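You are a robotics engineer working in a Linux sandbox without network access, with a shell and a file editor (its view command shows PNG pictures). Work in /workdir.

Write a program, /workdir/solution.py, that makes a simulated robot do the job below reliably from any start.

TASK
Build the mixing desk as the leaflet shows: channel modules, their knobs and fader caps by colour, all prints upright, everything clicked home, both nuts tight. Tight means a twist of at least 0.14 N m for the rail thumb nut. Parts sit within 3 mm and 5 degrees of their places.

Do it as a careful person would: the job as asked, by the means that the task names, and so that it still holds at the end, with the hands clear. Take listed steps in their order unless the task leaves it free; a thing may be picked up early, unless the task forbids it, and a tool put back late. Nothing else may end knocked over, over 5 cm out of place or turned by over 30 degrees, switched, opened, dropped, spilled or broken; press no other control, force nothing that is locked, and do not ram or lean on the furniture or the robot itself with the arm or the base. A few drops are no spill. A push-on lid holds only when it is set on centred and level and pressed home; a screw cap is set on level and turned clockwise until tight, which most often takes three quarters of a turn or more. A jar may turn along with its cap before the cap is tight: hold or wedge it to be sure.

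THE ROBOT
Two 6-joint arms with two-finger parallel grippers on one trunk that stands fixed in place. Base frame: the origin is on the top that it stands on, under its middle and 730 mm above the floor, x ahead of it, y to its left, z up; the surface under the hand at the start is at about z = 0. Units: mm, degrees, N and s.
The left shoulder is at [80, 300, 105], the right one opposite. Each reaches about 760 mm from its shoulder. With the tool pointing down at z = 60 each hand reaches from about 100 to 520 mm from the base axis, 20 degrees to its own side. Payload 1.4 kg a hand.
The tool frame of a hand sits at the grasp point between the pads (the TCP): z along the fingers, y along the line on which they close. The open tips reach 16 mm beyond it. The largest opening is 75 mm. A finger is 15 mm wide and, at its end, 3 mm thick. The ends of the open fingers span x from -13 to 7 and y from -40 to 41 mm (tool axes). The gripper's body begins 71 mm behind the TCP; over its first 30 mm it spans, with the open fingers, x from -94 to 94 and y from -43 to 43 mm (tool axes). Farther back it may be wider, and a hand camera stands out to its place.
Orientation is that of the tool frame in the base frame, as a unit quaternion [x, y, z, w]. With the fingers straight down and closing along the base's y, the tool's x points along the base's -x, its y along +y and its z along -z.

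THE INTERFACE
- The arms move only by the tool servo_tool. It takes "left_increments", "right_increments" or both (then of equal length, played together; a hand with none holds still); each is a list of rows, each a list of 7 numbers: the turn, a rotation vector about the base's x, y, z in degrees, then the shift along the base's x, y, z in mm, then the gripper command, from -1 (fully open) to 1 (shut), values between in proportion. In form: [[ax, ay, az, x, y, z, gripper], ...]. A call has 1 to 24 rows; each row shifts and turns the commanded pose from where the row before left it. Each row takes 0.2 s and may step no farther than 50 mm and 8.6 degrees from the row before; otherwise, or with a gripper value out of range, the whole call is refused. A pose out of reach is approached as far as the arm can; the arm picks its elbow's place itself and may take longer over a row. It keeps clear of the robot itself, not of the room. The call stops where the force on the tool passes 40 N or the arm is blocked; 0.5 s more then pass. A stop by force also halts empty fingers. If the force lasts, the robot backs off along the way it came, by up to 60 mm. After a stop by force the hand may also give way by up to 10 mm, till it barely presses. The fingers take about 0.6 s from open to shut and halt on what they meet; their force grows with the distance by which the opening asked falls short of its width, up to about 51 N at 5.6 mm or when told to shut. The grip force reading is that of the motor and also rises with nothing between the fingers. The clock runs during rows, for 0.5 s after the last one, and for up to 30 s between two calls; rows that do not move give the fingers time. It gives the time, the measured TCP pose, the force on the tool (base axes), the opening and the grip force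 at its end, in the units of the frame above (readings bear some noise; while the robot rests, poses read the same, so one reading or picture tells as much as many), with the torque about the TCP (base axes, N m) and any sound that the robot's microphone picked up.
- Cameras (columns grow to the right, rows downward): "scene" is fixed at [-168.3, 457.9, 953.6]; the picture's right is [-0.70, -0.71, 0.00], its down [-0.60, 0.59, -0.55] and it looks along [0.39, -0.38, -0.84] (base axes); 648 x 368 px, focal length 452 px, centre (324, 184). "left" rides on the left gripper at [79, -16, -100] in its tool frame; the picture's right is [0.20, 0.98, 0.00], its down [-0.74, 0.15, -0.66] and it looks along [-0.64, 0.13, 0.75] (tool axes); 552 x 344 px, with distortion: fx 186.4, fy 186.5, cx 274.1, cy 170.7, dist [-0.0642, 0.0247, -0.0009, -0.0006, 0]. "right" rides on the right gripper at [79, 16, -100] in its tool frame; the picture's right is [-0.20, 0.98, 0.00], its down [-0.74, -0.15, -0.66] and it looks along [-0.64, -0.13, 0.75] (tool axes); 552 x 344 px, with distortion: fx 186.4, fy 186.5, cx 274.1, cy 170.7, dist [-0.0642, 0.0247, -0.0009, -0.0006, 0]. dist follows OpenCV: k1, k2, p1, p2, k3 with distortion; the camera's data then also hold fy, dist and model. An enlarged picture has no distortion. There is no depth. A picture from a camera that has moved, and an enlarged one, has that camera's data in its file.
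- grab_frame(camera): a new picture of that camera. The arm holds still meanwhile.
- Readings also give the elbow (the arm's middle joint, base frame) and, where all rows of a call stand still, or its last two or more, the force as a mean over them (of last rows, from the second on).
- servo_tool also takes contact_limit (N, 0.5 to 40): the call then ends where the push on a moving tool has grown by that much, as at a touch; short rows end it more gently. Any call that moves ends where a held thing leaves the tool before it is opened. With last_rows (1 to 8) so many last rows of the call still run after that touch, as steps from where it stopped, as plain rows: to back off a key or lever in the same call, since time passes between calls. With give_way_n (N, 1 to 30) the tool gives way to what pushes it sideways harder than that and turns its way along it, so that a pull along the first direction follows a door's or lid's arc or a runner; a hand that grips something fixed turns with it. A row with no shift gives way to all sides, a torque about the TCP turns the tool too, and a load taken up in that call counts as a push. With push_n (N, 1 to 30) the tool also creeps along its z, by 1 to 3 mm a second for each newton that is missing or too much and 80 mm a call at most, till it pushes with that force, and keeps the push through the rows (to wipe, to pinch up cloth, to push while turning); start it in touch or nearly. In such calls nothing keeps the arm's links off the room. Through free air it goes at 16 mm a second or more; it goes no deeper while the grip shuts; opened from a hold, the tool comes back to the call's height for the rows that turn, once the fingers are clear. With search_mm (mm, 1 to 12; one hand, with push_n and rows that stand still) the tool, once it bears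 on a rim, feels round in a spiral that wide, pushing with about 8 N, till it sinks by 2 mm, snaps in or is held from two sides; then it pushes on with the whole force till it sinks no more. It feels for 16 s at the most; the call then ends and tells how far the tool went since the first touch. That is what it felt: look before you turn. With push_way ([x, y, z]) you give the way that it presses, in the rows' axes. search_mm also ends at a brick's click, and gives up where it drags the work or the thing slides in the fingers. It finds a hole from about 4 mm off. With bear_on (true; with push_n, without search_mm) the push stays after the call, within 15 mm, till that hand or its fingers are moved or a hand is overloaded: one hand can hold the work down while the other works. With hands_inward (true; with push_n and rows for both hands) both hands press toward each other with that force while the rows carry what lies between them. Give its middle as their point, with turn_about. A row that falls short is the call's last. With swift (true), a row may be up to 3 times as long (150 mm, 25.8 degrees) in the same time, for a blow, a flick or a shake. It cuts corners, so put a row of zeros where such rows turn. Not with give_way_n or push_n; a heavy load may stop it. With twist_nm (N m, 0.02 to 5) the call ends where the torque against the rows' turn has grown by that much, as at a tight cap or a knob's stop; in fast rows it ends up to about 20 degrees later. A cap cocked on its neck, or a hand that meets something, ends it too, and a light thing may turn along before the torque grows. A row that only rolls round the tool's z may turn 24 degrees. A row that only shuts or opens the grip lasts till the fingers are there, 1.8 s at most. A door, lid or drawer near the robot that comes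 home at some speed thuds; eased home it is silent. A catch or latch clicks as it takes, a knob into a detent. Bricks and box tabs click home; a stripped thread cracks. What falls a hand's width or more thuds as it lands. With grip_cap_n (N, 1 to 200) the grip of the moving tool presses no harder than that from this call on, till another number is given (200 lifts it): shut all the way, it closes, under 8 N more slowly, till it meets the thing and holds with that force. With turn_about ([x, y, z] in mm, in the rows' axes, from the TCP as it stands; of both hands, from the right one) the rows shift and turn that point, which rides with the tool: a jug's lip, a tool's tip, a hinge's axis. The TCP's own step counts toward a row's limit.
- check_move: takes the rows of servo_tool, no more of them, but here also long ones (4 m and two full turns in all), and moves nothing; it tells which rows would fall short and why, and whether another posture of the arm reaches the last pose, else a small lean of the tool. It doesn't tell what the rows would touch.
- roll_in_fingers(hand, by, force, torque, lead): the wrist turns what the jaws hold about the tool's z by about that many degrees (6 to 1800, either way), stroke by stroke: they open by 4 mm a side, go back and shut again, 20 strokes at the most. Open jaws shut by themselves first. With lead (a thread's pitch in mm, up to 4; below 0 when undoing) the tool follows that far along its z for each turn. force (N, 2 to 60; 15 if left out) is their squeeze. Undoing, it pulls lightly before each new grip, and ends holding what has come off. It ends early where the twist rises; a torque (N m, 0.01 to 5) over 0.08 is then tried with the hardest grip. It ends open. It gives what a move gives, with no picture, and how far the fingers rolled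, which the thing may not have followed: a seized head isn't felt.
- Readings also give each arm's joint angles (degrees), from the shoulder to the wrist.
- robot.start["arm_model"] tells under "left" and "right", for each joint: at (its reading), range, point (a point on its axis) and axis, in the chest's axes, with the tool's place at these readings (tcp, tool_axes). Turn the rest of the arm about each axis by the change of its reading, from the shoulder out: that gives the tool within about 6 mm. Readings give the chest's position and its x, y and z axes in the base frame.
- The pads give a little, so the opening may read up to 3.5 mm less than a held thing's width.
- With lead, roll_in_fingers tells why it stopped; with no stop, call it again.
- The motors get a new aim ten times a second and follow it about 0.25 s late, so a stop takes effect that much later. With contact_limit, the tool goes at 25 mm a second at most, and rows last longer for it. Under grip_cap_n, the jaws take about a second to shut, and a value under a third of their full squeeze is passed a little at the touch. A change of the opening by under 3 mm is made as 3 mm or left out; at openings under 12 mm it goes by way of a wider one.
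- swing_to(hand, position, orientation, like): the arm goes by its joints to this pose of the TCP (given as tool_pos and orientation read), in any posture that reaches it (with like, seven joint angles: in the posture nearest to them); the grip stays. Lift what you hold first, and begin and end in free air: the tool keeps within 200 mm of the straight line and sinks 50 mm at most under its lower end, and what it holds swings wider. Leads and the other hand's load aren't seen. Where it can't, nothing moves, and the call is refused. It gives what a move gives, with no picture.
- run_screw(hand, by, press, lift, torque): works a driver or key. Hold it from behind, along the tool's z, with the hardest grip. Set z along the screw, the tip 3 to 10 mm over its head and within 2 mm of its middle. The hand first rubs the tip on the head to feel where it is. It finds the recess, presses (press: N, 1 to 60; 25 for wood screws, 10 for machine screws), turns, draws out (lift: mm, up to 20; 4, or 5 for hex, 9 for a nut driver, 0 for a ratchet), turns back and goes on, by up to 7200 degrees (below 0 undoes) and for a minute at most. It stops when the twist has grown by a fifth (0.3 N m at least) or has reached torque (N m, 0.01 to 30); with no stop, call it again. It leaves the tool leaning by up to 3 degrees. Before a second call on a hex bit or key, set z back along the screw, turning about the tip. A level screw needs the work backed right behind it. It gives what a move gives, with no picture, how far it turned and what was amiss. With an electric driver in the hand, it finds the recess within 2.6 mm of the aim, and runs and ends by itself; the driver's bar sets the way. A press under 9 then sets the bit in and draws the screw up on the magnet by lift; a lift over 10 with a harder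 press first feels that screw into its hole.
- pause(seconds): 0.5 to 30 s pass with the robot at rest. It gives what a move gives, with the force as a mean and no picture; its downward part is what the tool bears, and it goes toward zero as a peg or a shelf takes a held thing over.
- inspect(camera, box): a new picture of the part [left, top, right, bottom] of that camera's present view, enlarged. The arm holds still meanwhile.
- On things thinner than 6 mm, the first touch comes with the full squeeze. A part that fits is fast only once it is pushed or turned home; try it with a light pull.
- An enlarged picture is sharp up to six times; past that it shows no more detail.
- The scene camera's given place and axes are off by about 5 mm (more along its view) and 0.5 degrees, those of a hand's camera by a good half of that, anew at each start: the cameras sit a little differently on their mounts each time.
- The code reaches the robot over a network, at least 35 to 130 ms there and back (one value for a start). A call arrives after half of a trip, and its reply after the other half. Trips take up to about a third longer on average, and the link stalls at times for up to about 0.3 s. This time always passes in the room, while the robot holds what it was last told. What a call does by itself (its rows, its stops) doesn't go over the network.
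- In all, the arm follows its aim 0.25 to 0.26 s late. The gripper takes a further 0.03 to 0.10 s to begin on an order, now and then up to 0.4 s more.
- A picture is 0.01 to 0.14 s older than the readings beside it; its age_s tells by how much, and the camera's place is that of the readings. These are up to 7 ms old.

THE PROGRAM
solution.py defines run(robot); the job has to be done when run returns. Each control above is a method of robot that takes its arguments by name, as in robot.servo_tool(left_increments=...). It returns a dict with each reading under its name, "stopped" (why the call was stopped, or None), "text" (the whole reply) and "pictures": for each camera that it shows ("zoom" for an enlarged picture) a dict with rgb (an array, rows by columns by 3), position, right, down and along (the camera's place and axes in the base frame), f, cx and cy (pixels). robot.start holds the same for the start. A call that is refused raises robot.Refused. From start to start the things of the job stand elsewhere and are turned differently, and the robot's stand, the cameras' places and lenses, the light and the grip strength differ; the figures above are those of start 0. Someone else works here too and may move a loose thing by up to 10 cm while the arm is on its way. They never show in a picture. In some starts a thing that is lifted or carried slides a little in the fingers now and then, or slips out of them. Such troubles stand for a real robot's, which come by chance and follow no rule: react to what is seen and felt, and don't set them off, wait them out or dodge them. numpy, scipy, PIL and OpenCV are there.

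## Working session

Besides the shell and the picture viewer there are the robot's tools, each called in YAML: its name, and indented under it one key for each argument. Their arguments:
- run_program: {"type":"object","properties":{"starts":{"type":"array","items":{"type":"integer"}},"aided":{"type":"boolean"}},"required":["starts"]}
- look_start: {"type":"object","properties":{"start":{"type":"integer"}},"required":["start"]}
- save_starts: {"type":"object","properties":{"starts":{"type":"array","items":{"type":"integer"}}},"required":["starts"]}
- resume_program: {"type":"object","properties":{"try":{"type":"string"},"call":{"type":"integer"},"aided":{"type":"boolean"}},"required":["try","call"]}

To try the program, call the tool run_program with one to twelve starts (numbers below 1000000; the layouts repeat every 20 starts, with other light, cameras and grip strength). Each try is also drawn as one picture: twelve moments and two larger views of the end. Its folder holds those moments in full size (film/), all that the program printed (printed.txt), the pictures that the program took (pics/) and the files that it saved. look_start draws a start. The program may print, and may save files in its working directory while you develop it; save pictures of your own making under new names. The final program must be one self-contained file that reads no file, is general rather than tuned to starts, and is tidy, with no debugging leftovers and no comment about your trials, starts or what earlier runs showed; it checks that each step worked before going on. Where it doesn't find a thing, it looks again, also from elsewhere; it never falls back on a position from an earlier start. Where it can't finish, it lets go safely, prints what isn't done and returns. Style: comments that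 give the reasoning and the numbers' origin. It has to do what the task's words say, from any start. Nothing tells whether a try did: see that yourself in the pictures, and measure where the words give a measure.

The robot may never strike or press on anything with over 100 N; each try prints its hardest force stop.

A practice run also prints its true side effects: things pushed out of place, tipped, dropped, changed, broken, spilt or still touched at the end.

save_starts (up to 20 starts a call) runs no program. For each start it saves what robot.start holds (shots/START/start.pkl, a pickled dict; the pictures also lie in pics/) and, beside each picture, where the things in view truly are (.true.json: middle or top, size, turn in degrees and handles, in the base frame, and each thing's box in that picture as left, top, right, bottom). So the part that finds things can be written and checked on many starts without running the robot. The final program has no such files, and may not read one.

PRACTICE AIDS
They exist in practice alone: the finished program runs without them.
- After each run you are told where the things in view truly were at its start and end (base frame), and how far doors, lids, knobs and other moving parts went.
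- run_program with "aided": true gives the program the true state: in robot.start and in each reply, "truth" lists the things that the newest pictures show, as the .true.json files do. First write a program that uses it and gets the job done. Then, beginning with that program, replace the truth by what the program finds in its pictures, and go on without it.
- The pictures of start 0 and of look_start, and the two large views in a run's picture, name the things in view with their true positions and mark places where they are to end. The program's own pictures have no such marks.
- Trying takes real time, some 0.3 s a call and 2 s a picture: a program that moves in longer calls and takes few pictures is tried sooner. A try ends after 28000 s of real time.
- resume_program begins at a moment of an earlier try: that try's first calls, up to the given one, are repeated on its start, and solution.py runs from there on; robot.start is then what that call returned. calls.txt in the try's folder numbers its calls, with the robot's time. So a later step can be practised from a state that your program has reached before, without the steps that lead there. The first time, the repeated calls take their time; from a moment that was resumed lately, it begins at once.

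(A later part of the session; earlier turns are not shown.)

```bash
cd /workdir; cat src/40_arm.py src/45_parts.py
```

```text
# --------------------------------------------------------------------------
# The arms
# --------------------------------------------------------------------------

# Axes, links and ranges as in robot.start["arm_model"]. The joints are waist,
# shoulder, elbow, wrist pitch, wrist side tilt and roll.
AXES = (Z, Y, Y, Y, X, Z)
LINKS = (at(20, 0, 0), at(0, 0, 264), at(-60, 0, 245), at(0, 0, 74), HERE, at(44, 0, 166.3))
LOWEST, HIGHEST = np.array([[-148, -88, 16, -88, -88, -118], [148, 118, 175, 88, 88, 118]])
SHOULDER = np.eye(6)[1]
# Drawn in, with the fingers down and as high as the wrist then allows.
TUCKED = np.array([0.0, 0, 92, 85, 0, 0])
WIDEST, TIP = 75.0, 16.0
UPPER_ARM = Shape([box((-50, 50), (-50, 50), (-300, 50))], pitch=400)
# What the readings miss, as standard deviations: the joints' zeros, their sag
# under the hand's weight, the pose of the arm's foot and the camera's mount.
ERRORS = np.array([0.1, 2, 2, 3, 3, 3] + [0.3] * 6 + [1, 1, 4, 30, 30, 12] + [0.5] * 3 + [2.5] * 3)
# What even the calibrated readings miss: backlash and the links' bending.
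PLAY = leeway(0.12, 0.5)


def chain(q):
    """The frames of shoulder, elbow, wrist, knuckle (twice) and tool, from the arm's foot."""
    links = (turn(axis, q[..., i]) @ LINKS[i] for i, axis in enumerate(AXES))
    return list(itertools.accumulate(links, np.matmul))


def solve(T):
    """The joint angles for tool poses given from the arm's foot; nan where there are none."""
    knuckle = apply(T, -place(LINKS[5]))
    waist = np.arctan2(knuckle[..., 1], knuckle[..., 0])
    M = turn(Z, -np.degrees(waist)) @ T
    pitch = np.arctan2(M[..., 0, 2], M[..., 2, 2]) % (2 * np.pi)
    out, up = norm(knuckle[..., :2]) - 20 - 74 * np.sin(pitch), knuckle[..., 2] - 74 * np.cos(pitch)
    upper, fore = 264, np.hypot(245, 60)
    with np.errstate(invalid="ignore"):
        bend = np.arccos((out ** 2 + up ** 2 - upper ** 2 - fore ** 2) / (2 * upper * fore))
    shoulder = np.arctan2(out, up) - np.arctan2(fore * np.sin(bend), upper + fore * np.cos(bend))
    elbow = bend + np.arctan2(60, 245)
    side, roll = np.arcsin(np.clip(-M[..., 1, 2], -1, 1)), np.arctan2(M[..., 1, 0], M[..., 1, 1])
    return np.degrees(np.stack([waist, shoulder, elbow, pitch - shoulder - elbow, side, roll], -1))


def spare_range(q):
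    """Degrees to the nearest end of a joint's range; negative out of reach."""
    return np.nan_to_num(np.minimum(q - LOWEST, HIGHEST - q).min(-1), nan=-99)


def loads(q):
    """The lever of the hand's weight about each joint, as a share of a long one."""
    frames = chain(q)
    mass = apply(frames[5], (-29, 0, -96))
    levers = [dot(np.cross(Z, mass - place(F)), F[..., :3, :3] @ axis)
              for F, axis in zip([HERE] + frames, AXES)]
    return np.stack(levers, -1) / (1, 400, 300, 150, 70, 15)


@functools.cache
def hand_shape(opening):
    """Fingers, body and drive in the tool frame."""
    # z, back edge, inner and outer face of a finger, from its tip to its root.
    levels = ((TIP, -4.9, 0, 2.5), (-9.6, -26.4, 0.6, 7.5), (-38, -51, 2.2, 19.6),
              (-49.3, -74, 2.9, 24.4), (-62, -96, 2, 27))
    rings = [[rectangle((back, 7), sorted(side * (opening / 2 + t) for t in faces), z)
              for side in (-1, 1)] for z, back, *faces in levels]
    solids = [Solid(root, tip) for tips, roots in zip(rings, rings[1:])
              for tip, root in zip(tips, roots)]
    solids += [box((-97, 9), (-44, 44), (-88, -62)), drum((31, 31), (-166, -88), (-44, 0), 8)]
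    return Shape(solids, pitch=50)


def balls(points, radius):
    return np.c_[points, np.full(len(points), radius)]


@functools.cache
def hand_balls(opening, sign):
    """The hand as rows of x, y, z and radius, densest at the fingertips."""
    solids = hand_shape(opening).solids
    camera = np.array([87, -18 * sign, -110])
    return np.vstack([balls(s.skin(4), 0) for s in solids[:2]]
                     + [balls(s.skin(12), 2) for s in solids[2:4]]
                     + [balls(s.skin(20), 7) for s in solids[4:]]
                     + [balls(np.linspace((-20, 0, -130), camera, 6), 14), balls([camera], 24)])


@functools.cache
def lookouts():
    """Joint angles that hold the hand, pointing more or less down, above all parts."""
    low, high = np.array([[-115, -25, 35, 45, -35, -112], [115, 55, 130, 85, 35, 112]])
    q = np.random.default_rng(0).uniform(low, high, (60000, 6))
    T = chain(q)[5]
    return q[(abs(T[:, 2, 3] - 95) < 55) & (T[:, 2, 2] < -0.72) & (norm(T[:, :2, 3]) > 130)][:6000]


def camera_pose(picture):
    axes = np.c_[picture["right"], picture["down"], picture["along"]]
    return at(picture["position"]) @ nudge(np.r_[rotvec(axes), 0, 0, 0])


class Arm:
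    """One arm: its readings, its calibration against the desk and its moves.

    Joint angles are always readings or commands; poses are always true ones.
    """

    def __init__(self, robot, name):
        self.robot, self.name, self.sign = robot, name, 1 if name == "left" else -1
        self.foot = self.stand = at(60, 300 * self.sign, 105)
        self.errors, self.doubt, self.sightings = np.zeros(24), np.diag(ERRORS), []
        # What the last picture of the desk says is still amiss just where the hand is.
        self.shift, self.clicks = HERE, 0
        self.note(robot.start)
        self.aim, self.span, self.load = self.q, WIDEST, np.zeros((0, 4))
        self.lens, self.cast = robot.start["pictures"][name], np.ones(3)
        self.mount = inv(self.foot @ chain(self.q)[5]) @ camera_pose(self.lens)

    def note(self, reply):
        def reading(what):
            return np.array(reply[f"{self.name}_{what}"], float)

        j, mirror = reading("joint angles"), -self.sign
        q = np.array([mirror * j[0], j[1], j[3], j[4], mirror * (j[5] - 90), mirror * j[6]])
        # The tool's place is given more finely than the angles are.
        T = chain(q)[5]
        finer = solve(at(reading("tool_pos") - place(self.foot @ T)) @ T)
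        self.q = finer if abs(finer - q).max() < 0.5 else q
        self.opening = float(reading("opening"))
        self.force, self.torque = (self.stand[:3, :3] @ reading(r) for r in ("ft_force", "torque"))
        self.listen(reply)

    def listen(self, reply):
        sounds = [line for line in reply["text"].splitlines() if line.startswith("heard")]
        self.clicks += any("snap" in line or "click" in line for line in sounds)
        return reply

    # Where the arm truly is

    def base(self, errors):
        return self.shift @ nudge(errors[12:18], place(self.stand)) @ self.stand

    def frames(self, q, errors=None):
        e = self.errors if errors is None else errors
        base = self.base(e)
        return [base @ F for F in chain(q + e[:6] + e[6:12] * loads(q))]

    def camera(self, q, errors=None):
        e = self.errors if errors is None else errors
        return self.frames(q, e)[5] @ self.mount @ nudge(e[18:])

    def joints(self, T):
        q = solve(inv(self.base(self.errors)) @ T) - self.errors[:6]
        return q - self.errors[6:12] * loads(q)

    @property
    def tool(self):
        return self.frames(self.q)[5]

    def misses(self, q, seen, errors):
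        """The steps by which desks seen from the camera lie off the true one, and their
        slopes against the errors."""
        def steps(e):
            desk = self.camera(q, e) @ seen
            return np.concatenate([rotvec(desk), place(desk)], -1)

        now = steps(errors)
        return now, np.stack([steps(errors + 0.01 * e) - now for e in np.eye(24)], -1) * 100

    def spread(self):
        """How far the desk may seem to lie off its place in a picture taken now."""
        J = self.misses(self.q, inv(self.camera(self.q)), self.errors)[1] @ self.doubt
        return np.linalg.cholesky(J @ J.T + 4 * PLAY ** 2)

    def learn(self, view, desk):
        """Add a fit of the desk and estimate the errors anew from all fits so far."""
        self.shift = HERE
        scatter = inv(desk.information + 1e-4 * np.eye(6)) + PLAY ** 2
        self.sightings.append((self.q, inv(view.T) @ desk.T, inv(np.linalg.cholesky(scatter))))
        q, seen, whiten = (np.array(column) for column in zip(*self.sightings))
        trust = np.ones(len(q))
        for _ in range(3):
            miss, slope = self.misses(q, seen, self.errors)
            J = (whiten @ slope * trust[:, None, None]).reshape(-1, 24) * ERRORS
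            miss = dot(whiten, miss[:, None])
            doubt = inv(J.T @ J + np.eye(24))
            change = -doubt @ (J.T @ (miss * trust[:, None]).ravel() + self.errors / ERRORS)
            self.errors = self.errors + ERRORS * change
            # A fit that disagrees with the rest by over four deviations counts less.
            left = miss + (whiten @ slope) @ (ERRORS * change)
            trust = 1 / np.sqrt(1 + dot(left, left) / 16)
        self.doubt = ERRORS[:, None] * np.linalg.cholesky(doubt)

    def anchor(self, view, desk):
        """Take the hand to be just where a fit of the desk, made in this posture, puts it."""
        self.shift = inv(desk.T) @ view.T @ inv(self.camera(self.q)) @ self.shift

    # Pictures

    def look(self, blockers, point=None, radius=0.0):
        """The whole view, or as large a one as shows a ball about the point."""
        T = self.camera(self.q)
        frames = self.frames(self.q)
        blockers = [*blockers, (UPPER_ARM, frames[1]),
                    (hand_shape(round(self.opening + 1)), frames[5])]
        view = View(self.lens, T)
        half = view.size / 2
        zoom = 1 if point is None else half[1] * norm(point - view.eye) / view.focal[1] / radius
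        if zoom < 1.1:
            picture = self.listen(self.robot.grab_frame(camera=self.name))["pictures"][self.name]
        else:
            half = half / min(zoom, 6)
            middle = np.clip(view.project(point), half, view.size - half)
            window = np.r_[middle - half, middle + half].tolist()
            reply = self.listen(self.robot.inspect(camera=self.name, box=window))
            picture = reply["pictures"]["zoom"]
        view = View(picture, T, blockers)
        view.rgb /= self.cast
        return view

    # Moves

    def clearance(self, room, q, hand):
        """The least gap between the room and the forearm or the balls that ride on the tool,
        or between those and the upper arm."""
        frames = self.frames(q)
        elbow, wrist, knuckle = (place(F) for F in frames[1:4])
        links = np.concatenate([np.linspace(elbow, wrist, 7, axis=-2),
                                np.linspace(wrist, knuckle, 3, axis=-2)], -2)
        points = np.concatenate([apply(frames[5], hand[:, :3]), links], -2)
        own = apply(inv(frames[1]) @ frames[5], hand[:, :3])
        own[..., 2] -= np.clip(own[..., 2], -264, 0)
        return np.minimum(room.gaps(points, np.r_[hand[:, 3], np.full(10, 42)]).min(-1),
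                          (norm(own) - hand[:, 3] - 40).min(-1))

    def play(self, path, rest=1, **options):
        """Command a list of joint angles row by row, then so many rows of rest."""
        path = np.vstack([self.aim, *path, *[path[-1]] * rest])
        T = chain(path)[5]
        rows = np.c_[rotvec(T[1:] @ inv(T[:-1])), np.diff(place(T), axis=0),
                     np.full(len(T) - 1, 1 - 2 * self.span / WIDEST)].round(4)
        for first in range(0, len(rows), 24):
            reply = self.robot.servo_tool(
                **{f"{self.name}_increments": rows[first:first + 24].tolist()}, **options)
            self.note(reply)
            if reply["stopped"]:
                self.aim = self.q
                raise Setback(f"the {self.name} arm was stopped: {reply['stopped']}")
        self.aim = path[-1]

    def glide(self, T, pace=10, gain=1.0, **options):
        """Move the tool straight to a pose nearby, by so many mm a row.

        The command moves by what is left to go, so that repeated calls take up
        the few mm by which the joints' friction holds the tool back.
        """
        now = self.tool
        step = gain * step_of(T @ inv(now), place(now))
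        count = int(1 + max(norm(step[:3]) / 6, norm(step[3:]) / pace))
        line = [nudge(step * k / count, place(now)) @ now for k in range(count + 1)]
        q = self.joints(np.array(line))
        path = self.aim + q[1:] - q[0]
        if spare_range(path).min() < -1.5:
            raise Setback(f"the {self.name} arm cannot reach")
        self.play(path, **options)

    def settle(self, T, tolerance):
        """Glide on till the readings put the fingertips where T has them."""
        for _ in range(4):
            if norm(apply(self.tool, TIP * Z) - apply(T, TIP * Z)) < tolerance:
                break
            self.glide(T, gain=0.85)

    def lower(self, by):
        self.glide(at(0, 0, -by) @ self.tool)

    def grip(self, span):
        self.span = float(np.clip(span, 0, WIDEST))
        self.play([self.aim])

    def follow(self, corners, pace=35):
        """Go through joint angles in free air, by so many mm a row."""
        self.play(stepped([self.aim, *corners], pace, 7.5)[1:])
        # At rest the joints stand about where they are commanded. Leaning towards
        # their readings mends what is not known of the command after a stop.
        self.aim = (self.aim + self.q) / 2

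    def waypoints(self, ends):
        """The two ends of a way, the same raised or drawn in, and lookouts between them."""
        tucked = np.c_[ends[:, 0], np.tile(TUCKED[1:], (2, 1))]
        detours = norm(lookouts()[:, None] - ends).sum(1)
        stops = np.vstack([*(ends - lift * SHOULDER for lift in (0, 5, 12, 22)),
                           self.joints(at(0, 0, 30) @ self.frames(ends)[5]),
                           tucked, tucked - 20 * SHOULDER,
                           lookouts()[np.argsort(detours)[:1500:50]]])
        return stops[spare_range(stops) >= min(spare_range(ends).min(), 0)]

    def travel(self, room, goal):
        """Go to the joint angles by the shortest way that stays clear. The legs between
        waypoints are checked only as they come into question."""
        if spare_range(goal) < -1.5:
            raise Setback(f"the {self.name} arm cannot reach")
        hand = np.vstack([hand_balls(round(max(self.opening, self.span)), self.sign), self.load])
        ends = np.array([self.aim, goal])
        tight, tips = self.clearance(room, ends, hand), place(self.frames(ends)[5])
        stops, lack, least = self.waypoints(ends), {}, {}
        cost = norm(stops[:, None] - stops) + 3
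        while True:
            before, legs = shortest_path(cost, indices=0, return_predecessors=True)[1], [(1, 1)]
            while legs[0][0]:
                legs.insert(0, (before[legs[0][0]], legs[0][0]))
            legs.pop()
            if set(legs) <= set(lack):
                break
            for leg in set(legs) - set(lack):
                path = stepped(stops[list(leg)], 10, 4)
                gaps = self.clearance(room, path, hand)
                # 24 mm allow for corners cut at speed; near its ends a way may be as tight as they.
                need = (tight - 3 + norm(place(self.frames(path)[5])[:, None] - tips) / 4).min(1)
                lack[leg], least[leg] = max((np.minimum(need, 24) - gaps).max(), 0), gaps.min()
                cost[leg] += 10 * lack[leg] + 3 * lack[leg] ** 2
        if min(map(least.get, legs)) < min(tight.min() - 5, 2):
            raise Setback(f"the {self.name} arm finds no clear way")
        self.shift = HERE
        self.follow([stops[k] for _, k in legs], 35 if max(map(lack.get, legs)) < 8 else 10)


def stepped(corners, shift, angle):
    """A path through joint angles with steps of the tool of at most so many mm and degrees."""
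    path = [corners[0]]
    for a, b in zip(corners, corners[1:]):
        T = chain(np.linspace(a, b, 13))[5]
        steps = 12 * max(norm(np.diff(place(T), axis=0)).max() / shift,
                         norm(rotvec(T[1:] @ inv(T[:-1]))).max() / angle)
        path += list(np.linspace(a, b, int(np.ceil(steps - 1e-6)) + 1)[1:])
    return np.array(path + [corners[-1]] * (len(path) == 1))


# --------------------------------------------------------------------------
# The parts
# --------------------------------------------------------------------------

HALF_TURNS = (turn(X, 180), turn(Y, 180), turn(Z, 180))
# Between two pictures the camera's own pose is off by about this much.
DRIFT = leeway(0.4, 1.0)
# How far a part that rests on a known surface may be from its pose in the map.
RESTING = leeway((0.6, 0.6, 3), (2, 2, 1))

Holds = namedtuple("Holds", "T width cost")


def heighten(doubt, up, by, accuracy):
    """The likeliest step, and the covariance left, once a thing is found so much higher."""
    row = np.r_[0, 0, 0, up]
    gain = doubt @ row / (row @ doubt @ row + accuracy ** 2)
    return gain * by, doubt - np.outer(gain, row @ doubt)


class Part:
    """A part of the kit, its seat and what is known of where it is.

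    Each kind sets:
    same      turns that leave it as it is
    alike     turns that leave only its body's outline about as it is
    rests     turns from upright into the ways it can lie on a flat top, best first
    stands    whether upright is one of these, or needs a rack or a lucky balance
    lean      how far off a rest it may be let go and still fall into it
    pinches   where to hold it: the point between the pads, their axis, the width, a cost
    depths    how far the fingertips may pass that point, each with a cost
    entry     the way from where it first meets its seat till it is home
    feet      the points that have to meet their holes
    push      the most force (N) to push it home with, or 0 if it is no push fit
    thread    how much of the entry has to be screwed
    slides    how much of the entry it may slide by itself
    """

    same, alike, rests = (HERE,), HALF_TURNS, (HERE,)
    # Push fits take up to 30 N; at 40 N the robot would back off.
    holder, least_score, long, push, thread, slides = None, 0.62, False, 31, 0, 0
    stands, lean, depths = True, 24, ((4, 0), (1.5, 0.5), (-1, 1.5))

    def __init__(self, name, shape, seat, tone="metal"):
        self.name, self.shape, self.seat, self.tone = name, shape, seat, tone
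        self.skin = np.vstack([s.skin(4) for s in shape.solids])
        self.T, self.doubt, self.evidence, self.last_seen = None, None, None, np.zeros(3)
        # A nut is seated once it is on its stud, but done only when it is tight.
        self.seated = self.done = False
        # How often it has been put down, and from which sides it has been looked at.
        self.layovers, self.bearings = 0, []

    @property
    def middle(self):
        return apply(self.T, self.shape.centre)

    @property
    def goal(self):
        """How far the hand has to be able to take it."""
        return at(0, 0, self.thread + self.slides) @ self.seat

    @property
    def lift(self):
        """How far to raise it, to be clear of its seat or of what it lay on."""
        return self.entry - self.thread - self.slides + 15

    @property
    def flips(self):
        middle = self.shape.centre
        return np.array([at(middle) @ R @ at(-middle) for R in (HERE, *self.alike)])

    def holds(self):
        """Tool poses in its frame at which only the pads touch it, with widths and costs."""
        holds = []
        for middle, axis, width, cost in self.pinches:
            hand = hand_balls(round(width + 2), 1)
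            sideways = at(middle) @ nudge(np.r_[swing(Y, axis), 0, 0, 0])
            for flip, angle, (depth, toll) in itertools.product(
                    (0,) if isinstance(self, Round) else (0, 180), range(0, 360, 10), self.depths):
                T = sideways @ turn(Y, angle) @ turn(Z, flip) @ at(0, 0, depth - TIP)
                if (self.shape.gaps(apply(T, hand[:, :3])) - hand[:, 3] / 2).min() > -0.5:
                    holds.append((T, width, cost + toll))
        return Holds(*(np.array(column) for column in zip(*holds)))

    def lying(self, R, middle):
        """Its pose when so turned, with its middle above a point of a flat top."""
        T = R @ at(-self.shape.centre)
        return at(middle[:2], middle[2] - apply(T, self.skin)[:, 2].min()) @ T

    def credible(self, view, found, share=0.35):
        """Whether a fit is good, with at least that share of the part's upper half in view."""
        points = apply(found.T, self.skin)
        return (found.score > self.least_score
                and view.shows(points[points[:, 2] > points[:, 2].mean()]).mean() > share)

    def marked_down(self, view, found):
        """The fit with a lower score, by how much of its paint lies outside its outline."""
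        if self.tone not in TONES or found.score < self.least_score:
            return found
        scale = view.focal[0] / norm(apply(found.T, self.shape.centre) - view.eye)
        outside = 1 - view.covered((solid, found.T) for solid in self.shape.solids)
        away = cv2.distanceTransform(outside, cv2.DIST_L2, 3) / scale
        paint = view.tones[self.tone] & (away < 8) & ((away == 0) | (view.taken == 0))
        patches = cv2.connectedComponents(paint.view(np.uint8))[1]
        own = away[np.isin(patches, patches[paint & (away == 0)])]
        return found._replace(score=found.score * (1 - 2 * (own > 1.5).sum() / (len(own) + 1)))

    def wears_its_tone(self, view, T):
        inside = view.covered([(self.shape.solids[0], T)])
        colours = view.rgb[inside > 0]
        shares = {tone: mask.mean() for tone, mask in tones(colours[None]).items()}
        chief = max(shares, key=shares.get)
        if self.tone in shares:
            return chief == self.tone and shares[chief] > 0.03
        around = np.median(view.rgb[cv2.dilate(inside, disc(12)) > inside].max(1))
        grey = np.ptp(colours, axis=1) < 0.28 * colours.max(1)
        black = (colours.max(1) < 0.6 * around).mean()
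        return shares[chief] < 0.2 and (black > 0.15 if self.tone == "black" else
                                        black < 0.3 and grey.mean() > 0.4)

    def adopt(self, view, found, floor):
        """Begin anew from a first sighting."""
        self.T, self.doubt = found.T, leeway(5, 4) ** 2
        self.evidence, self.bearings = np.zeros(len(self.flips)), [(view.eye - self.middle)[:2]]
        # True sightings have a merit of 1.5 to 8 times the radius, shadows far less.
        if not self.study(view, floor) or self.evidence.max() < self.shape.radius:
            self.T = None

    def forget(self):
        self.last_seen, self.T = self.last_seen if self.T is None else self.middle, None

    def study(self, view, floor):
        """Add what a picture tells of its pose and of which way round it is."""
        spread = np.linalg.cholesky(self.doubt + DRIFT ** 2)
        first = self.T @ inv(self.flips[self.evidence.argmax()])
        fits = [self.marked_down(view, self.refit(view, first @ flip, spread, floor))
                for flip in self.flips]
        if not self.credible(view, max(fits, key=merit)):
            return False
        self.evidence += [merit(found) for found in fits]
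        best = fits[self.evidence.argmax()]
        self.T, self.doubt = best.T, best.covariance
        return True

    def refit(self, view, T, spread, floor):
        """A picture tells little of a part's distance and lean; that it rests on something
        tells more. Only where that fits worse may it lean on what is not in the map."""
        free = fit([(self.shape, T)], view, spread)
        resting = fit([(self.shape, self.settled(free.T, view.eye, floor))], view, RESTING)
        return resting if merit(resting) > 0.85 * merit(free) else free

    def settled(self, T, eye, floor):
        """The pose that it would sink into while its middle stays on the line of sight."""
        for _ in range(4):
            points, middle = apply(T, self.skin), apply(T, self.shape.centre)
            # The map makes things a little wider than they are.
            below = np.min([floor.height_at(points + 2 * aside) for aside in (X, Y, -X, -Y)], 0)
            # Each point rises with two leans (by degree) and with the middle.
            rises = np.c_[np.radians(np.cross(points - middle, Z))[:, :2], np.ones(len(points))]
            *leans, rise = linprog(Z, -rises, points[:, 2] - below,
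                                   bounds=[(-6, 6), (-6, 6), (None, None)]).x
            shift = at_height(eye, middle - eye, middle[2] + rise) - middle
            T = nudge(np.r_[leans, 0, shift], middle) @ T
        return T

    @property
    def sure(self):
        """Whether it has shown clearly, and its prints and holes have told which way round
        it is by 12 mm of edges. Four further looks have to do in any case."""
        second, best = np.sort(self.evidence)[-2:]
        return best > max(second + 12, 3.5 * self.shape.radius) or len(self.bearings) > 4


class Module(Part):
    # On a flat top it leans on its card; on its side it can be held only ahead of the card.
    rests, stands, lean, long = (HERE, *turn(X, (32.5, -32.5, 90, -90))), False, 16, True
    pinches = [((x, 0, 10), Y, 34.6, abs(x) / 30) for x in (-24, 0, 24)]
    pinches += [((x, 0, 9.85), Z, 19.7, 2) for x in (-50, 51)]
    entry, feet = CARD_DEPTH, [(x, 0, -CARD_DEPTH) for x in (-35, 35)]


class Rail(Part):
    same, alike, rests = (HERE, turn(Z, 180)), (turn(Y, 90),), (HERE, turn(Y, -90))
    lean, long, depths = 32, True, ((4, 0), (0, 0.3), (-3.5, 1))
    pinches = [((0, y, 10), axis, width, abs(y) / 15)
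               for y in (-20, 0, 20) for axis, width in ((X, 18), (Z, 20))]
    entry, feet, push = STUD_HEIGHT - TAB_HEIGHT, [(0, y, 0) for y in (-52, 52)], 0
    # The fingertips may meet the modules before it is quite down.
    slides = 7


class Round(Part):
    same, alike = turn(Z, np.arange(0, 360, 15)), (turn(X, 180),)
    rests, feet = turn(X, (0, 90, 180)), [(0, 0, 0)]


class Knob(Round):
    entry = SHAFT_HEIGHT - KNOB_GAP

    @property
    def pinches(self):
        return [(self.shape.centre, Y, 2 * norm(self.shape.corners[:, :2]).mean(), 0)]


class Nut(Round):
    # It tips over its collar's edge at 40 degrees.
    lean, pinches = 16, [((0, 0, 9.2), Y, 21.8, 0)]
    entry, push, thread = STUD_HEIGHT - TAB_HEIGHT - RAIL_HEIGHT, 0, 6


class Aerial(Round):
    rests, stands, holder = turn(X, (0, 90)), False, at(AERIAL_BLOCK, BLOCK_TOP)
    pinches = [((0, 0, z), Y, 13.8 - z / 16, z / 60) for z in (25, 45, 60)]
    entry, feet = PLUG_DEPTH, [(0, 0, -PLUG_DEPTH)]


class Cap(Part):
    same, alike = (HERE, turn(Z, 180)), turn(X, (90, 180, 270))
    rests = (HERE, turn(X, 90), turn(Y, 90), turn(X, 180))
    pinches = [((0, 0, 8), Y, 15.6, 0), ((0, 0, 8), X, 23.6, 0.3), ((0, 0, 8), Z, 16, 1)]
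    entry, feet = TANG_HEIGHT - CAP_GAP, [(x, 0, 0) for x in (-4, 4)]
    # It clicks at about 10 N; if it is stuck, much more would roll it off its tang.
    push = 17


class Battery(Part):
    rests = (HERE, *turn(Y, (33, -33, 90, -90)), *turn(X, (90, -90, 180)))
    stands, lean = False, 8
    # Lengthwise it leaves only 2.5 mm to each open finger.
    pinches = [((0, y, 14), X, 33.8, abs(y) / 30) for y in (-14, 0, 14)]
    pinches += [((0, 0, 13), Y, 70, 2)] + [((0, y, 13), Z, 26, 3) for y in (-29, 29)]
    entry, feet = CARD_DEPTH, [(0, y, -CARD_DEPTH) for y in (-20, 20)]


class Meter(Part):
    rests = (HERE, *turn(X, (23, -23, 90, -90)), *turn(Y, (90, -90, 180)))
    stands, lean = False, 16
    pinches = [((0, 0, 12), X, 38, 0), ((0, 0, 12), Y, 52, 0.3)]
    entry, feet = CARD_DEPTH, [(x, 0, -CARD_DEPTH) for x in (-14, 14)]


def kit():
    """All parts, in the leaflet's order."""
    modules = [Module(f"{c} module", module_shape(c), at(SLOTS[c], 0), c) for c in PAINTS]
    rail = Rail("rail", rail_shape(), at(np.mean(STUDS, 0), TAB_HEIGHT))
    nut = nut_shape()
    nuts = [Nut(f"{side} nut", nut, at(stud, TAB_HEIGHT + RAIL_HEIGHT))
            for side, stud in zip(("left", "right"), STUDS)]
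    knobs = [Knob(f"{m.tone} knob", knob_shape((8.9, 8.1), 17, 6.95, PAINTS[m.tone]),
                  m.seat @ at(GAIN_X, 0, MODULE_HEIGHT + KNOB_GAP), m.tone) for m in modules]
    caps = [Cap(f"{m.tone} fader cap", cap_shape(m.tone),
                m.seat @ at(FADER_X, 0, MODULE_HEIGHT + CAP_GAP), m.tone) for m in modules]
    master = Knob("master knob", knob_shape((17.2, 16), 20, 13.6, light=0), at(MASTER_SHAFT, KNOB_GAP))
    # It is all mirror: its flanks take on the grey of the board.
    master.least_score = 0.5
    return [*modules, rail, *nuts, *knobs, *caps,
            Battery("battery", battery_shape(), at(BATTERY_SLOT, 0), "orange"),
            Meter("meter", meter_shape(), at(METER_SLOT, 0), "black"), master,
            Knob("phones knob", knob_shape((11.8, 10.9), 17, 9.25), at(PHONES_SHAFT, KNOB_GAP),
                 "black"),
            Aerial("aerial", aerial_shape(), at(AERIAL_SOCKET, 0.5), "black")]
```

```bash
cd /workdir; cat src/20_shapes.py src/30_vision.py
```

```text
# --------------------------------------------------------------------------
# The kit. Sizes were measured in enlarged pictures. All places are given from
# the middle of the desk's top: x to the rear, y to the left, z up. A part's
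# frame lies in the middle of the face that it sits on and has these axes once
# the part is fitted with its print upright.
# --------------------------------------------------------------------------

def hue_of(*rgb):
    return unit(np.array(rgb) - np.mean(rgb))


PAINTS = {"red": hue_of(200, 45, 45), "yellow": hue_of(235, 200, 40),
          "green": hue_of(50, 160, 80), "blue": hue_of(45, 95, 200)}
WOOD, ORANGE = hue_of(215, 170, 115), hue_of(230, 120, 30)

BOARD, TABLE = -38.0, -48.0
SLOTS = {colour: (-36.0, 113.0 - 52 * i) for i, colour in enumerate(PAINTS)}
STUDS, STUD_HEIGHT = ((36.8, 87.1), (36.8, -16.9)), 40.3
BATTERY_SLOT, METER_SLOT, AERIAL_SOCKET = (84.6, 31.0), (70.7, -103.9), (85.0, 118.6)
MASTER_SHAFT, PHONES_SHAFT = (-61.5, -106.9), (3.4, -106.9)
MODULE_HEIGHT, TAB_HEIGHT, GAIN_X, FADER_X = 19.7, 7.6, 34.2, -27.7
CARD_DEPTH, PLUG_DEPTH, SHAFT_HEIGHT, TANG_HEIGHT, RAIL_HEIGHT = 11.0, 15.0, 12.3, 10.2, 20.0
KNOB_GAP, CAP_GAP = 1.5, 1.0
AERIAL_BLOCK, BLOCK_TOP, RACK_TOP = (24.5, -319.4), BOARD + 18, BOARD + 13


def patch(middle, size, z, hue=NO_HUE, light=0):
    return Mark(rectangle(span(middle[0], size[0]), span(middle[1], size[1]), z), hue, light)


def strokes(z, width, *lines, hue=NO_HUE):
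    """Dark print: each line is given as x, y, x, y, ... of its corners."""
    marks = []
    for line in lines:
        corners = np.c_[np.reshape(line, (-1, 2)), np.full(len(line) // 2, z)]
        for a, b in zip(corners, corners[1:]):
            side = width / 2 * unit(np.cross(Z, b - a))
            marks.append(Mark([a - side, b - side, b + side, a + side], hue, -1))
    return marks


def bore(radius, z, middle=(0, 0)):
    """The mouth of a hole: on the underside at z = 0, else on top."""
    return Mark(circle(radius, z, middle)[::1 if z else -1], light=-1)


def card(x=span(0, 1.6), y=span(0, 1.6)):
    """The circuit card under a part, which plugs into a slot of the desk."""
    return box(x, y, (-CARD_DEPTH, 0), seen=0.3)


def shaft(middle, z):
    """A potentiometer's shaft with the flat hexagonal nut at its foot."""
    return [drum((5.8, 5.8), (z, z + 1), middle, 6, seen=0),
            drum((3, 3), (z + 1, z + SHAFT_HEIGHT), middle, 12)]


def desk_shape():
    solids = [box((-110.6, 108.5), (-142, 142), (BOARD, 0), seen=0.3)]
    for y in ((142.7, 152), (-150.9, -140.2)):
        solids.append(box((-112.5, 108.5), y, (BOARD, 1.3), 1.5, hue=WOOD, seen=0.3))
    solids += [drum((2.8, 2.8), (0, STUD_HEIGHT), middle, 12) for middle in STUDS]
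    solids += shaft(MASTER_SHAFT, 0) + shaft(PHONES_SHAFT, 0)
    marks = [patch((-103.4, SLOTS[c][1]), (12.4, 35.4), 0, PAINTS[c]) for c in PAINTS]
    frames = [(middle, (77.7, 10.2)) for middle in SLOTS.values()]
    for middle, size in frames + [(BATTERY_SLOT, (10.2, 48)), (METER_SLOT, (36.2, 10.2))]:
        marks += [patch(middle, size, 0, light=1),
                  patch(middle, np.subtract(size, 6.4), 0, light=-1)]
    marks += [Mark(circle(6.9, 0.5, AERIAL_SOCKET), light=1), bore(3.4, 0.5, AERIAL_SOCKET)]
    return Shape(solids, marks, 3)


def board_shape():
    """The board that the desk is fixed to, with the aerial's block and the racks' bars."""
    solids = [box((-166.7, 344), (-348.6, 399), (TABLE, BOARD)),
              box(*(span(middle, 28) for middle in AERIAL_BLOCK), (BOARD, BLOCK_TOP))]
    bars = [(-9, 10, (176, 402)), (90.7, 10, (176, 402)),
            (91.3, 7, (-340, -281)), (114.8, 7, (-340, -281))]
    solids += [box(span(x, width), y, (BOARD, RACK_TOP)) for x, width, y in bars]
    solids += [box((82, 128), span(y, 7), (BOARD, RACK_TOP)) for y in (-225, -189)]
    return Shape(solids, pitch=6)


def print_on(colour):
    """Hue and lightness of the print: black on yellow, white on the rest."""
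    return (NO_HUE, -1) if colour == "yellow" else (-PAINTS[colour], 1)


def module_shape(colour):
    top = MODULE_HEIGHT
    solids = [box((-60, 60), (-17.3, 17.3), (0, top), 0.99, hue=PAINTS[colour]),
              box((60, 82), (-12, 12), (0, TAB_HEIGHT)), card(x=(-35, 35)),
              box(span(FADER_X, 7.8), (-1.05, 1.05), (top, top + TANG_HEIGHT))]
    marks = [patch((-23.8, 0), (55.5, 2.9), top, light=-1)]
    marks += [patch((-50.6 + 6.63 * k, y), (0.8, 5.6), top, *print_on(colour))
              for k in range(9) for y in (-8.9, 8.9)]
    return Shape(solids + shaft((GAIN_X, 0), top), marks, 3)


def rail_shape():
    holes = [bore(3.9, z, (0, y)) for z in (0, RAIL_HEIGHT) for y in (-52, 52)]
    return Shape([box((-9, 9), (-98, 98), (0, RAIL_HEIGHT))], holes, 3, mirrors=True)


def nut_shape():
    """A knurled drum on a narrower collar."""
    solids = [drum((10.9, 10.9), (3.9, 14.4)), drum((7, 7), (0, 3.9), seen=0.3)]
    return Shape(solids, [bore(3.2, 15), bore(3.2, 0)])


def knob_shape(radii, height, disc, hue=NO_HUE, light=1):
    """A fluted cone with a metal disc on top and the bore beneath."""
    marks = [Mark(circle(disc, height), -hue, light), bore(3.1, 0)]
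    return Shape([drum(radii, (0, height - 0.7), hue=hue)], marks)


def cap_shape(colour):
    body = box((-11.8, 11.8), (-7.8, 7.8), (0, 16), 1.5, hue=PAINTS[colour])
    slot = Mark(rectangle(span(0, 9), span(0, 2.8), 0)[::-1], light=-1)
    return Shape([body], [patch((0, 0), (2.3, 14.1), 16, *print_on(colour)), slot], 1.5)


def battery_shape():
    """Its marks are the straight strokes of the word BATTERY."""
    stems = [(0.9, y, 9.3, y) for y in (26.4, 7.9, 0.7, -4.3, -12.4)]
    bars = [(8.6, 11.4, 8.6, -10), (5.1, -5.2, 5.1, -9.8), (1.6, -5.2, 1.6, -10)]
    word = strokes(26, 1.6, *stems, *bars, (0.9, 18.2, 9.3, 15.1, 0.9, 11.9),
                   (0.9, -22.8, 4.3, -22.8), (9.3, -19.7, 4.3, -22.8, 9.3, -25.9))
    body = box((-16.9, 16.9), (-35, 35), (0, 26), 2, hue=ORANGE)
    return Shape([body, card(y=(-20.5, 6.5)), card(y=(9.5, 20.5))], word)


def meter_shape():
    """Its marks are the face, the scale with its red end, the needle and the letters VU."""
    marks = [patch((0, 0), (31.5, 45.1), 22, light=1),
             *strokes(22, 0.9, (1.3, 18, 5.5, 12, 7.8, 5.5, 8.4, 0, 7.3, -7.5),
                      (3.2, 17.2, -13.8, 4.2)),
             *strokes(22, 1.7, (7.3, -7.5, 5, -13, 1.4, -17.6), hue=PAINTS["red"]),
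             *strokes(22, 1.2, (-5.8, 5.6, -11.8, 3.3, -5.8, 1),
                      (-5.8, -0.7, -11.2, -0.7, -11.2, -4.8, -5.8, -4.8))]
    return Shape([box((-19, 19), (-26, 26), (0, 22), 1.5), card(x=(-14.5, 14.5))], marks)


def aerial_shape():
    return Shape([drum((6.5, 4.6), (13.5, 74.5)), drum((6.5, 6.5), (0, 13.5)),
                  drum((3, 3), (-PLUG_DEPTH, 0), sides=12)])


# --------------------------------------------------------------------------
# Fitting shapes to pictures by their edges
# --------------------------------------------------------------------------

# Edge strength is the step in brightness per pixel over the brightness itself.
# Grain gives about 0.01, a clean edge 0.05 to 0.4.
CLEAR_EDGE = 0.05
# Blur and lighting make a part look larger or smaller by this much (mm) all round.
SIZE_DOUBT = 0.1

Edges = namedtuple("Edges", "pixel across gain points hue light loose weight length")
Fit = namedtuple("Fit", "T score length information covariance")
CHANCE = np.random.default_rng(0).standard_normal((500, 6))

# Range of hue (degrees) and least saturation of each paint. The table's wood
# has a hue of about 35 and a saturation of up to 0.5.
TONES = {"red": (-20, 13, 0.45), "orange": (13, 32, 0.62), "yellow": (39, 66, 0.53),
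         "green": (95, 170, 0.3), "blue": (200, 245, 0.36)}


def tones(rgb):
    """For each paint, which pixels of a picture have it."""
    hue, saturation, value = cv2.split(cv2.cvtColor(rgb, cv2.COLOR_RGB2HSV))
    return {name: ((hue - low) % 360 < high - low) & (saturation > least) & (value > 35)
            for name, (low, high, least) in TONES.items()}


class View:
    """A picture, the camera's pose and the (shape, pose) pairs that may hide things in it."""

    def __init__(self, picture, T, blockers=()):
        self.T, self.blockers = T, list(blockers)
        self.focal = np.array([picture["f"], picture.get("fy", picture["f"])])
        # The given centre counts from the picture's corner, arrays from a pixel's middle.
        self.centre = np.array([picture["cx"], picture["cy"]]) - 0.5
        self.dist = picture.get("dist", np.zeros(5))
        self.rgb = cv2.GaussianBlur(picture["rgb"].astype(np.float32), (0, 0), 0.6)
        self.size = np.array(self.rgb.shape[1::-1])

    @property
    def eye(self):
        return place(self.T)

    def tones(self):
        return tones(self.rgb)

    def taken(self):
        """A mask of the known parts, with a margin."""
        solids = [(s, T) for shape, T in self.blockers if shape.marks for s in shape.solids]
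        return cv2.dilate(self.covered((s, T) for s, T in solids if s.hue.any()), disc(4))

    def project(self, points):
        """Pixels of points; those behind the camera land far outside the picture."""
        local = (points - self.eye) @ self.T[:3, :3]
        depth = np.maximum(local[..., 2], 1e-3)
        x, y = (np.clip(local[..., k] / depth, -3, 3) for k in (0, 1))
        k1, k2, p1, p2, k3 = self.dist
        r = x * x + y * y
        bulge = 1 + r * (k1 + r * (k2 + r * k3))
        bent = [x * bulge + 2 * p1 * x * y + p2 * (r + 2 * x * x),
                y * bulge + 2 * p2 * x * y + p1 * (r + 2 * y * y)]
        return np.stack(bent, -1) * self.focal + self.centre

    def rays(self, pixels):
        K = np.array([[self.focal[0], 0, self.centre[0]], [0, self.focal[1], self.centre[1]],
                      [0, 0, 1]])
        flat = cv2.undistortPoints(np.reshape(pixels, (-1, 1, 2)).astype(float), K, self.dist)
        return unit(np.c_[flat[:, 0], np.ones(len(flat))] @ self.T[:3, :3].T)

    def inside(self, pixels, border=3):
        return ((pixels > border) & (pixels < self.size - 1 - border)).all(-1)

    def colours(self, pixels):
        """The colours at a two-dimensional array of pixels."""
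        return cv2.remap(self.rgb, pixels.astype(np.float32), None, cv2.INTER_CUBIC,
                         borderMode=cv2.BORDER_REPLICATE)

    def shows(self, points):
        return self.inside(self.project(points)) & ~self.hidden(points)

    def paint(self, points):
        """The colours at those of the points that are in view."""
        column, row = np.rint(self.project(points[self.shows(points)])).astype(int).T
        return self.rgb[row, column]

    def hidden(self, points, others=()):
        hidden = np.zeros(len(points), bool)
        for shape, T in (*self.blockers, *others):
            back = inv(T)
            hidden |= shape.hides(apply(back, points), apply(back, self.eye), -0.15)
        return hidden

    def shows_well(self, points):
        """Which points are near, seen steeply enough and clear of the border and the hand."""
        around = points + 15 * np.array([X, Y, -X, -Y])[:, None]
        shown = self.inside(self.project(around), 10).all(0) & ~self.hidden(points)
        shown &= self.hidden(around.reshape(-1, 3) + 40 * Z).reshape(4, -1).sum(0) == 0
        return shown & (norm(self.eye - points) < 400) & (angle_between(self.eye - points, Z) < 52)

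    def covered(self, solids):
        """A mask of the pixels that (solid, pose) pairs take up."""
        mask = np.zeros(self.size[::-1], np.uint8)
        for solid, T in solids:
            points = apply(T, solid.hull)
            points = points[angle_between(points - self.eye, self.T[:3, 2]) < 80]
            if len(points):
                cv2.fillConvexPoly(mask, cv2.convexHull(self.project(points).astype(np.int32)), 1)
        return mask

    def edges(self, shape, T, others=()):
        """The points of a shape's outline, creases and marks that this picture shows."""
        eye = apply(inv(T), self.eye)
        way = unit(eye - shape.points)
        front1, front2 = dot(way, shape.n1), dot(way, shape.n2)
        rim = (front1 > 0) != (front2 > 0)
        flat = (np.minimum(front1, front2) > 0.12) & shape.sharp
        i = np.flatnonzero((rim | flat) & (shape.seen > 0))
        side = unit(np.cross(shape.along[i], way[i]))
        side *= np.sign(dot(side, shape.out[i]) + 1e-9)[:, None]
        local = shape.points[i] + shape.soft[i, None] * np.where(rim[i, None], side, shape.out[i])
        keep = self.inside(self.project(apply(T, local)))
        keep[keep] = ~shape.hides(local[keep], eye, -0.15, shape.owner[i[keep]])
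        keep[keep] = ~self.hidden(apply(T, local[keep]), others)
        i, points, side = i[keep], apply(T, local[keep]), side[keep] @ T[:3, :3].T
        pixel = self.project(points)
        rates = np.stack([self.project(points + 0.1 * e) - pixel for e in np.eye(3)], -1) * 10
        tangent = unit(dot(rates, (shape.along[i] @ T[:3, :3].T)[:, None]))
        across = tangent[:, ::-1] * [1, -1]
        gain = (rates * across[..., None]).sum(1)
        sign = np.sign(dot(gain, side))[:, None]
        crease, mark = ~rim[i] & (shape.owner[i] >= 0), shape.owner[i] < 0
        hue = shape.hue[i] * ~crease[:, None]
        # Any step counts where nothing is known about the two sides, and a little otherwise.
        known = (norm(hue) > 0) | (shape.light[i] != 0)
        loose = np.where(known, np.where(mark, 0, 0.25), 1)
        weight = shape.seen[i] * np.where(crease, 0.3, 1)
        if shape.mirrors:
            rise = np.maximum(shape.n1[i] @ T[2, :3], shape.n2[i] @ T[2, :3])
            weight = np.where(mark, 3, np.interp(rise, (0.3, 0.7), (0.2, 1)))
        return Edges(pixel, across * sign, gain * sign, points, hue, shape.light[i], loose, weight,
                     shape.length[i])

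    def responses(self, edges, offsets):
        """How much the picture looks like each edge at the offsets (px) across it."""
        step = offsets[1] - offsets[0]
        pixels = edges.pixel[:, None] + edges.across[:, None] * offsets[:, None]
        beside = edges.across[:, None, ::-1] * [1, -1]
        profile = sum(self.colours(pixels + k * beside) for k in (-1.2, 0, 1.2)) / 3
        change = gaussian_filter1d(profile, 0.7 / step, axis=1, order=1, mode="nearest") / step
        level = gaussian_filter1d(profile.mean(-1), 3 / step, axis=1, mode="nearest") + 20
        light = change.mean(-1)
        # Shade scales a colour; what is left of the change is one of hue.
        tint = change - profile * (light / (profile.mean(-1) + 1))[..., None]
        wanted = -1.5 * dot(tint, edges.hue[:, None]) - light * edges.light[:, None]
        anything = np.sqrt(light ** 2 + 2 * dot(tint, tint))
        return (np.maximum(wanted, 0) + edges.loose[:, None] * anything) / level


def clarity(response):
    return response ** 2 / (response ** 2 + (CLEAR_EDGE / 2) ** 2)


def nearest_edges(view, edges, reach):
    """Offset (px) and clarity of the best edge within reach of each expected one."""
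    offsets = np.arange(-reach - 2, reach + 2.01, 0.5)
    R = view.responses(edges, offsets)
    before, here, after = R[:, :-2], R[:, 1:-1], R[:, 2:]
    peak = (here >= before) & (here > after) & (abs(offsets[1:-1]) <= reach)
    worth = peak * np.sqrt(here) * np.exp(-0.5 * (offsets[1:-1] / reach) ** 2)
    rows, k = np.arange(len(R)), worth.argmax(1)
    a, b, c = before[rows, k], here[rows, k], after[rows, k]
    fine = np.clip(0.25 * (c - a) / (2 * b - a - c + 1e-9), -0.5, 0.5)
    return offsets[k + 1] + fine, clarity(b) * peak[rows, k]


def weakest_side(view, shape, T):
    """The least share of edges met among those that face one way. Furniture offers
    long straight edges, but seldom ones that close all round."""
    edges = view.edges(shape, T)
    met = nearest_edges(view, edges, 2 + round(0.2 * np.median(norm(edges.gain))))[1]
    facing = np.maximum(edges.across @ circle(1, 0, sides=12)[:, :2].T, 0) ** 6
    length = edges.weight * edges.length
    return (((length * met) @ facing + 2) / (length @ facing + 2)).min()


def slopes(edges, pivot):
    """Pixels by which each edge moves across itself for a unit of each part of a step."""
    return np.c_[np.radians(np.cross(edges.points - pivot, edges.gain)), edges.gain]


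def leeway(turn, shift):
    """Standard deviations of a step, as a matrix that scales six unit variables."""
    return np.diag(np.r_[np.broadcast_to(turn, 3), np.broadcast_to(shift, 3)].astype(float))


def search(view, edges, pivot, spread):
    """The step within the spread that lays most edges on the picture's, and their share.

    Edges are taken to move only across themselves, so one strip of pixels for
    each serves all guesses. The guesses close in on the best in five rounds.
    """
    edges = Edges(*(column[::1 + len(edges.pixel) // 300] for column in edges))
    J = slopes(edges, pivot) @ spread
    sway = np.median(norm(J))
    reach = int(np.clip(3 * sway + 3, 5, 60))
    R = clarity(view.responses(edges, np.arange(-reach, reach + 1.0)))
    best, rows = np.zeros(6), np.arange(len(R))
    for width in (1.2, 0.7, 0.4, 0.2, 0.1):
        slack = max(0.35 * width * sway, 0.6)
        blurred = gaussian_filter1d(maximum_filter1d(R, 1 + 2 * int(slack / 2), axis=1), slack, 1)
        guesses = np.vstack([best, best + width * CHANCE])
        k = np.clip(np.rint(guesses @ J.T).astype(int) + reach, 0, 2 * reach)
        worth = blurred[rows, k] @ edges.weight * np.exp(-0.008 * dot(guesses, guesses))
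        best = guesses[worth.argmax()]
    return best, worth.max() / edges.weight.sum()


def merit(found):
    """Edges met speak for a fit, edges missed against it."""
    return (found.score - 0.35) * found.length


def fit(items, view, spread, pivot=None, rough=True):
    """Move the (shape, pose) pairs as one until their edges lie on the picture's.

    The spread (see leeway) says how far from the given pose the truth may be.
    Returns the first pair's new pose, the share of edges met, their length and,
    for a step about the pivot, the picture's information and the covariance left.
    """
    shape, T = items[0]
    pivot = apply(T, shape.centre) if pivot is None else pivot
    z, result = np.zeros(6), None
    for reach in (None, None, 3, 2, 1.5) if rough else (3, 2, 1.5):
        step = spread @ z
        moved = [(s, nudge(step, pivot) @ P) for s, P in items]
        each = [view.edges(*item, moved[:k] + moved[k + 1:]) for k, item in enumerate(moved)]
        edges = Edges(*(np.concatenate(column) for column in zip(*each)))
        if len(edges.pixel) < 12:
            return Fit(T, 0.0, 0.0, np.zeros((6, 6)), spread @ spread.T)
        if reach is None:
            narrow = 0.4 if z.any() else 1.0
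            z = z + narrow * search(view, edges, pivot + step[3:], narrow * spread)[0]
            continue
        # The models are true to about 0.15 mm, which is more than a pixel when zoomed in.
        scale = np.maximum(1, 0.2 * norm(edges.gain))
        offset, clear = nearest_edges(view, edges, reach * round(np.median(scale)))
        # A seventh unknown lets the whole be a little larger or smaller than its model.
        G = slopes(edges, pivot + step[3:])
        swell = SIZE_DOUBT * dot(edges.gain, edges.points - pivot - step[3:]) / shape.radius
        J, left = np.c_[G @ spread, swell], offset
        # Neighbouring points share their errors: a picture counts as some 60 at most.
        trust = edges.weight * clear * 60 / (60 + len(G)) / (0.5 * scale) ** 2
        for width in (reach, reach / 2, reach / 3):
            w = trust / (1 + (left / (width * scale)) ** 2)
            doubt = inv((J.T * w) @ J + np.eye(7))
            change = doubt @ (J.T @ (w * offset) - np.r_[z, 0])
            left = offset - J @ change
        z = z + change[:6]
        length = edges.weight * edges.length
        met = length @ (clear * np.exp(-0.5 * (left / scale) ** 2))
        result = Fit(nudge(spread @ z, pivot) @ T, met / length.sum(), length.sum(),
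                     (G.T * w) @ G, spread @ doubt[:6, :6] @ spread.T)
    return result
```

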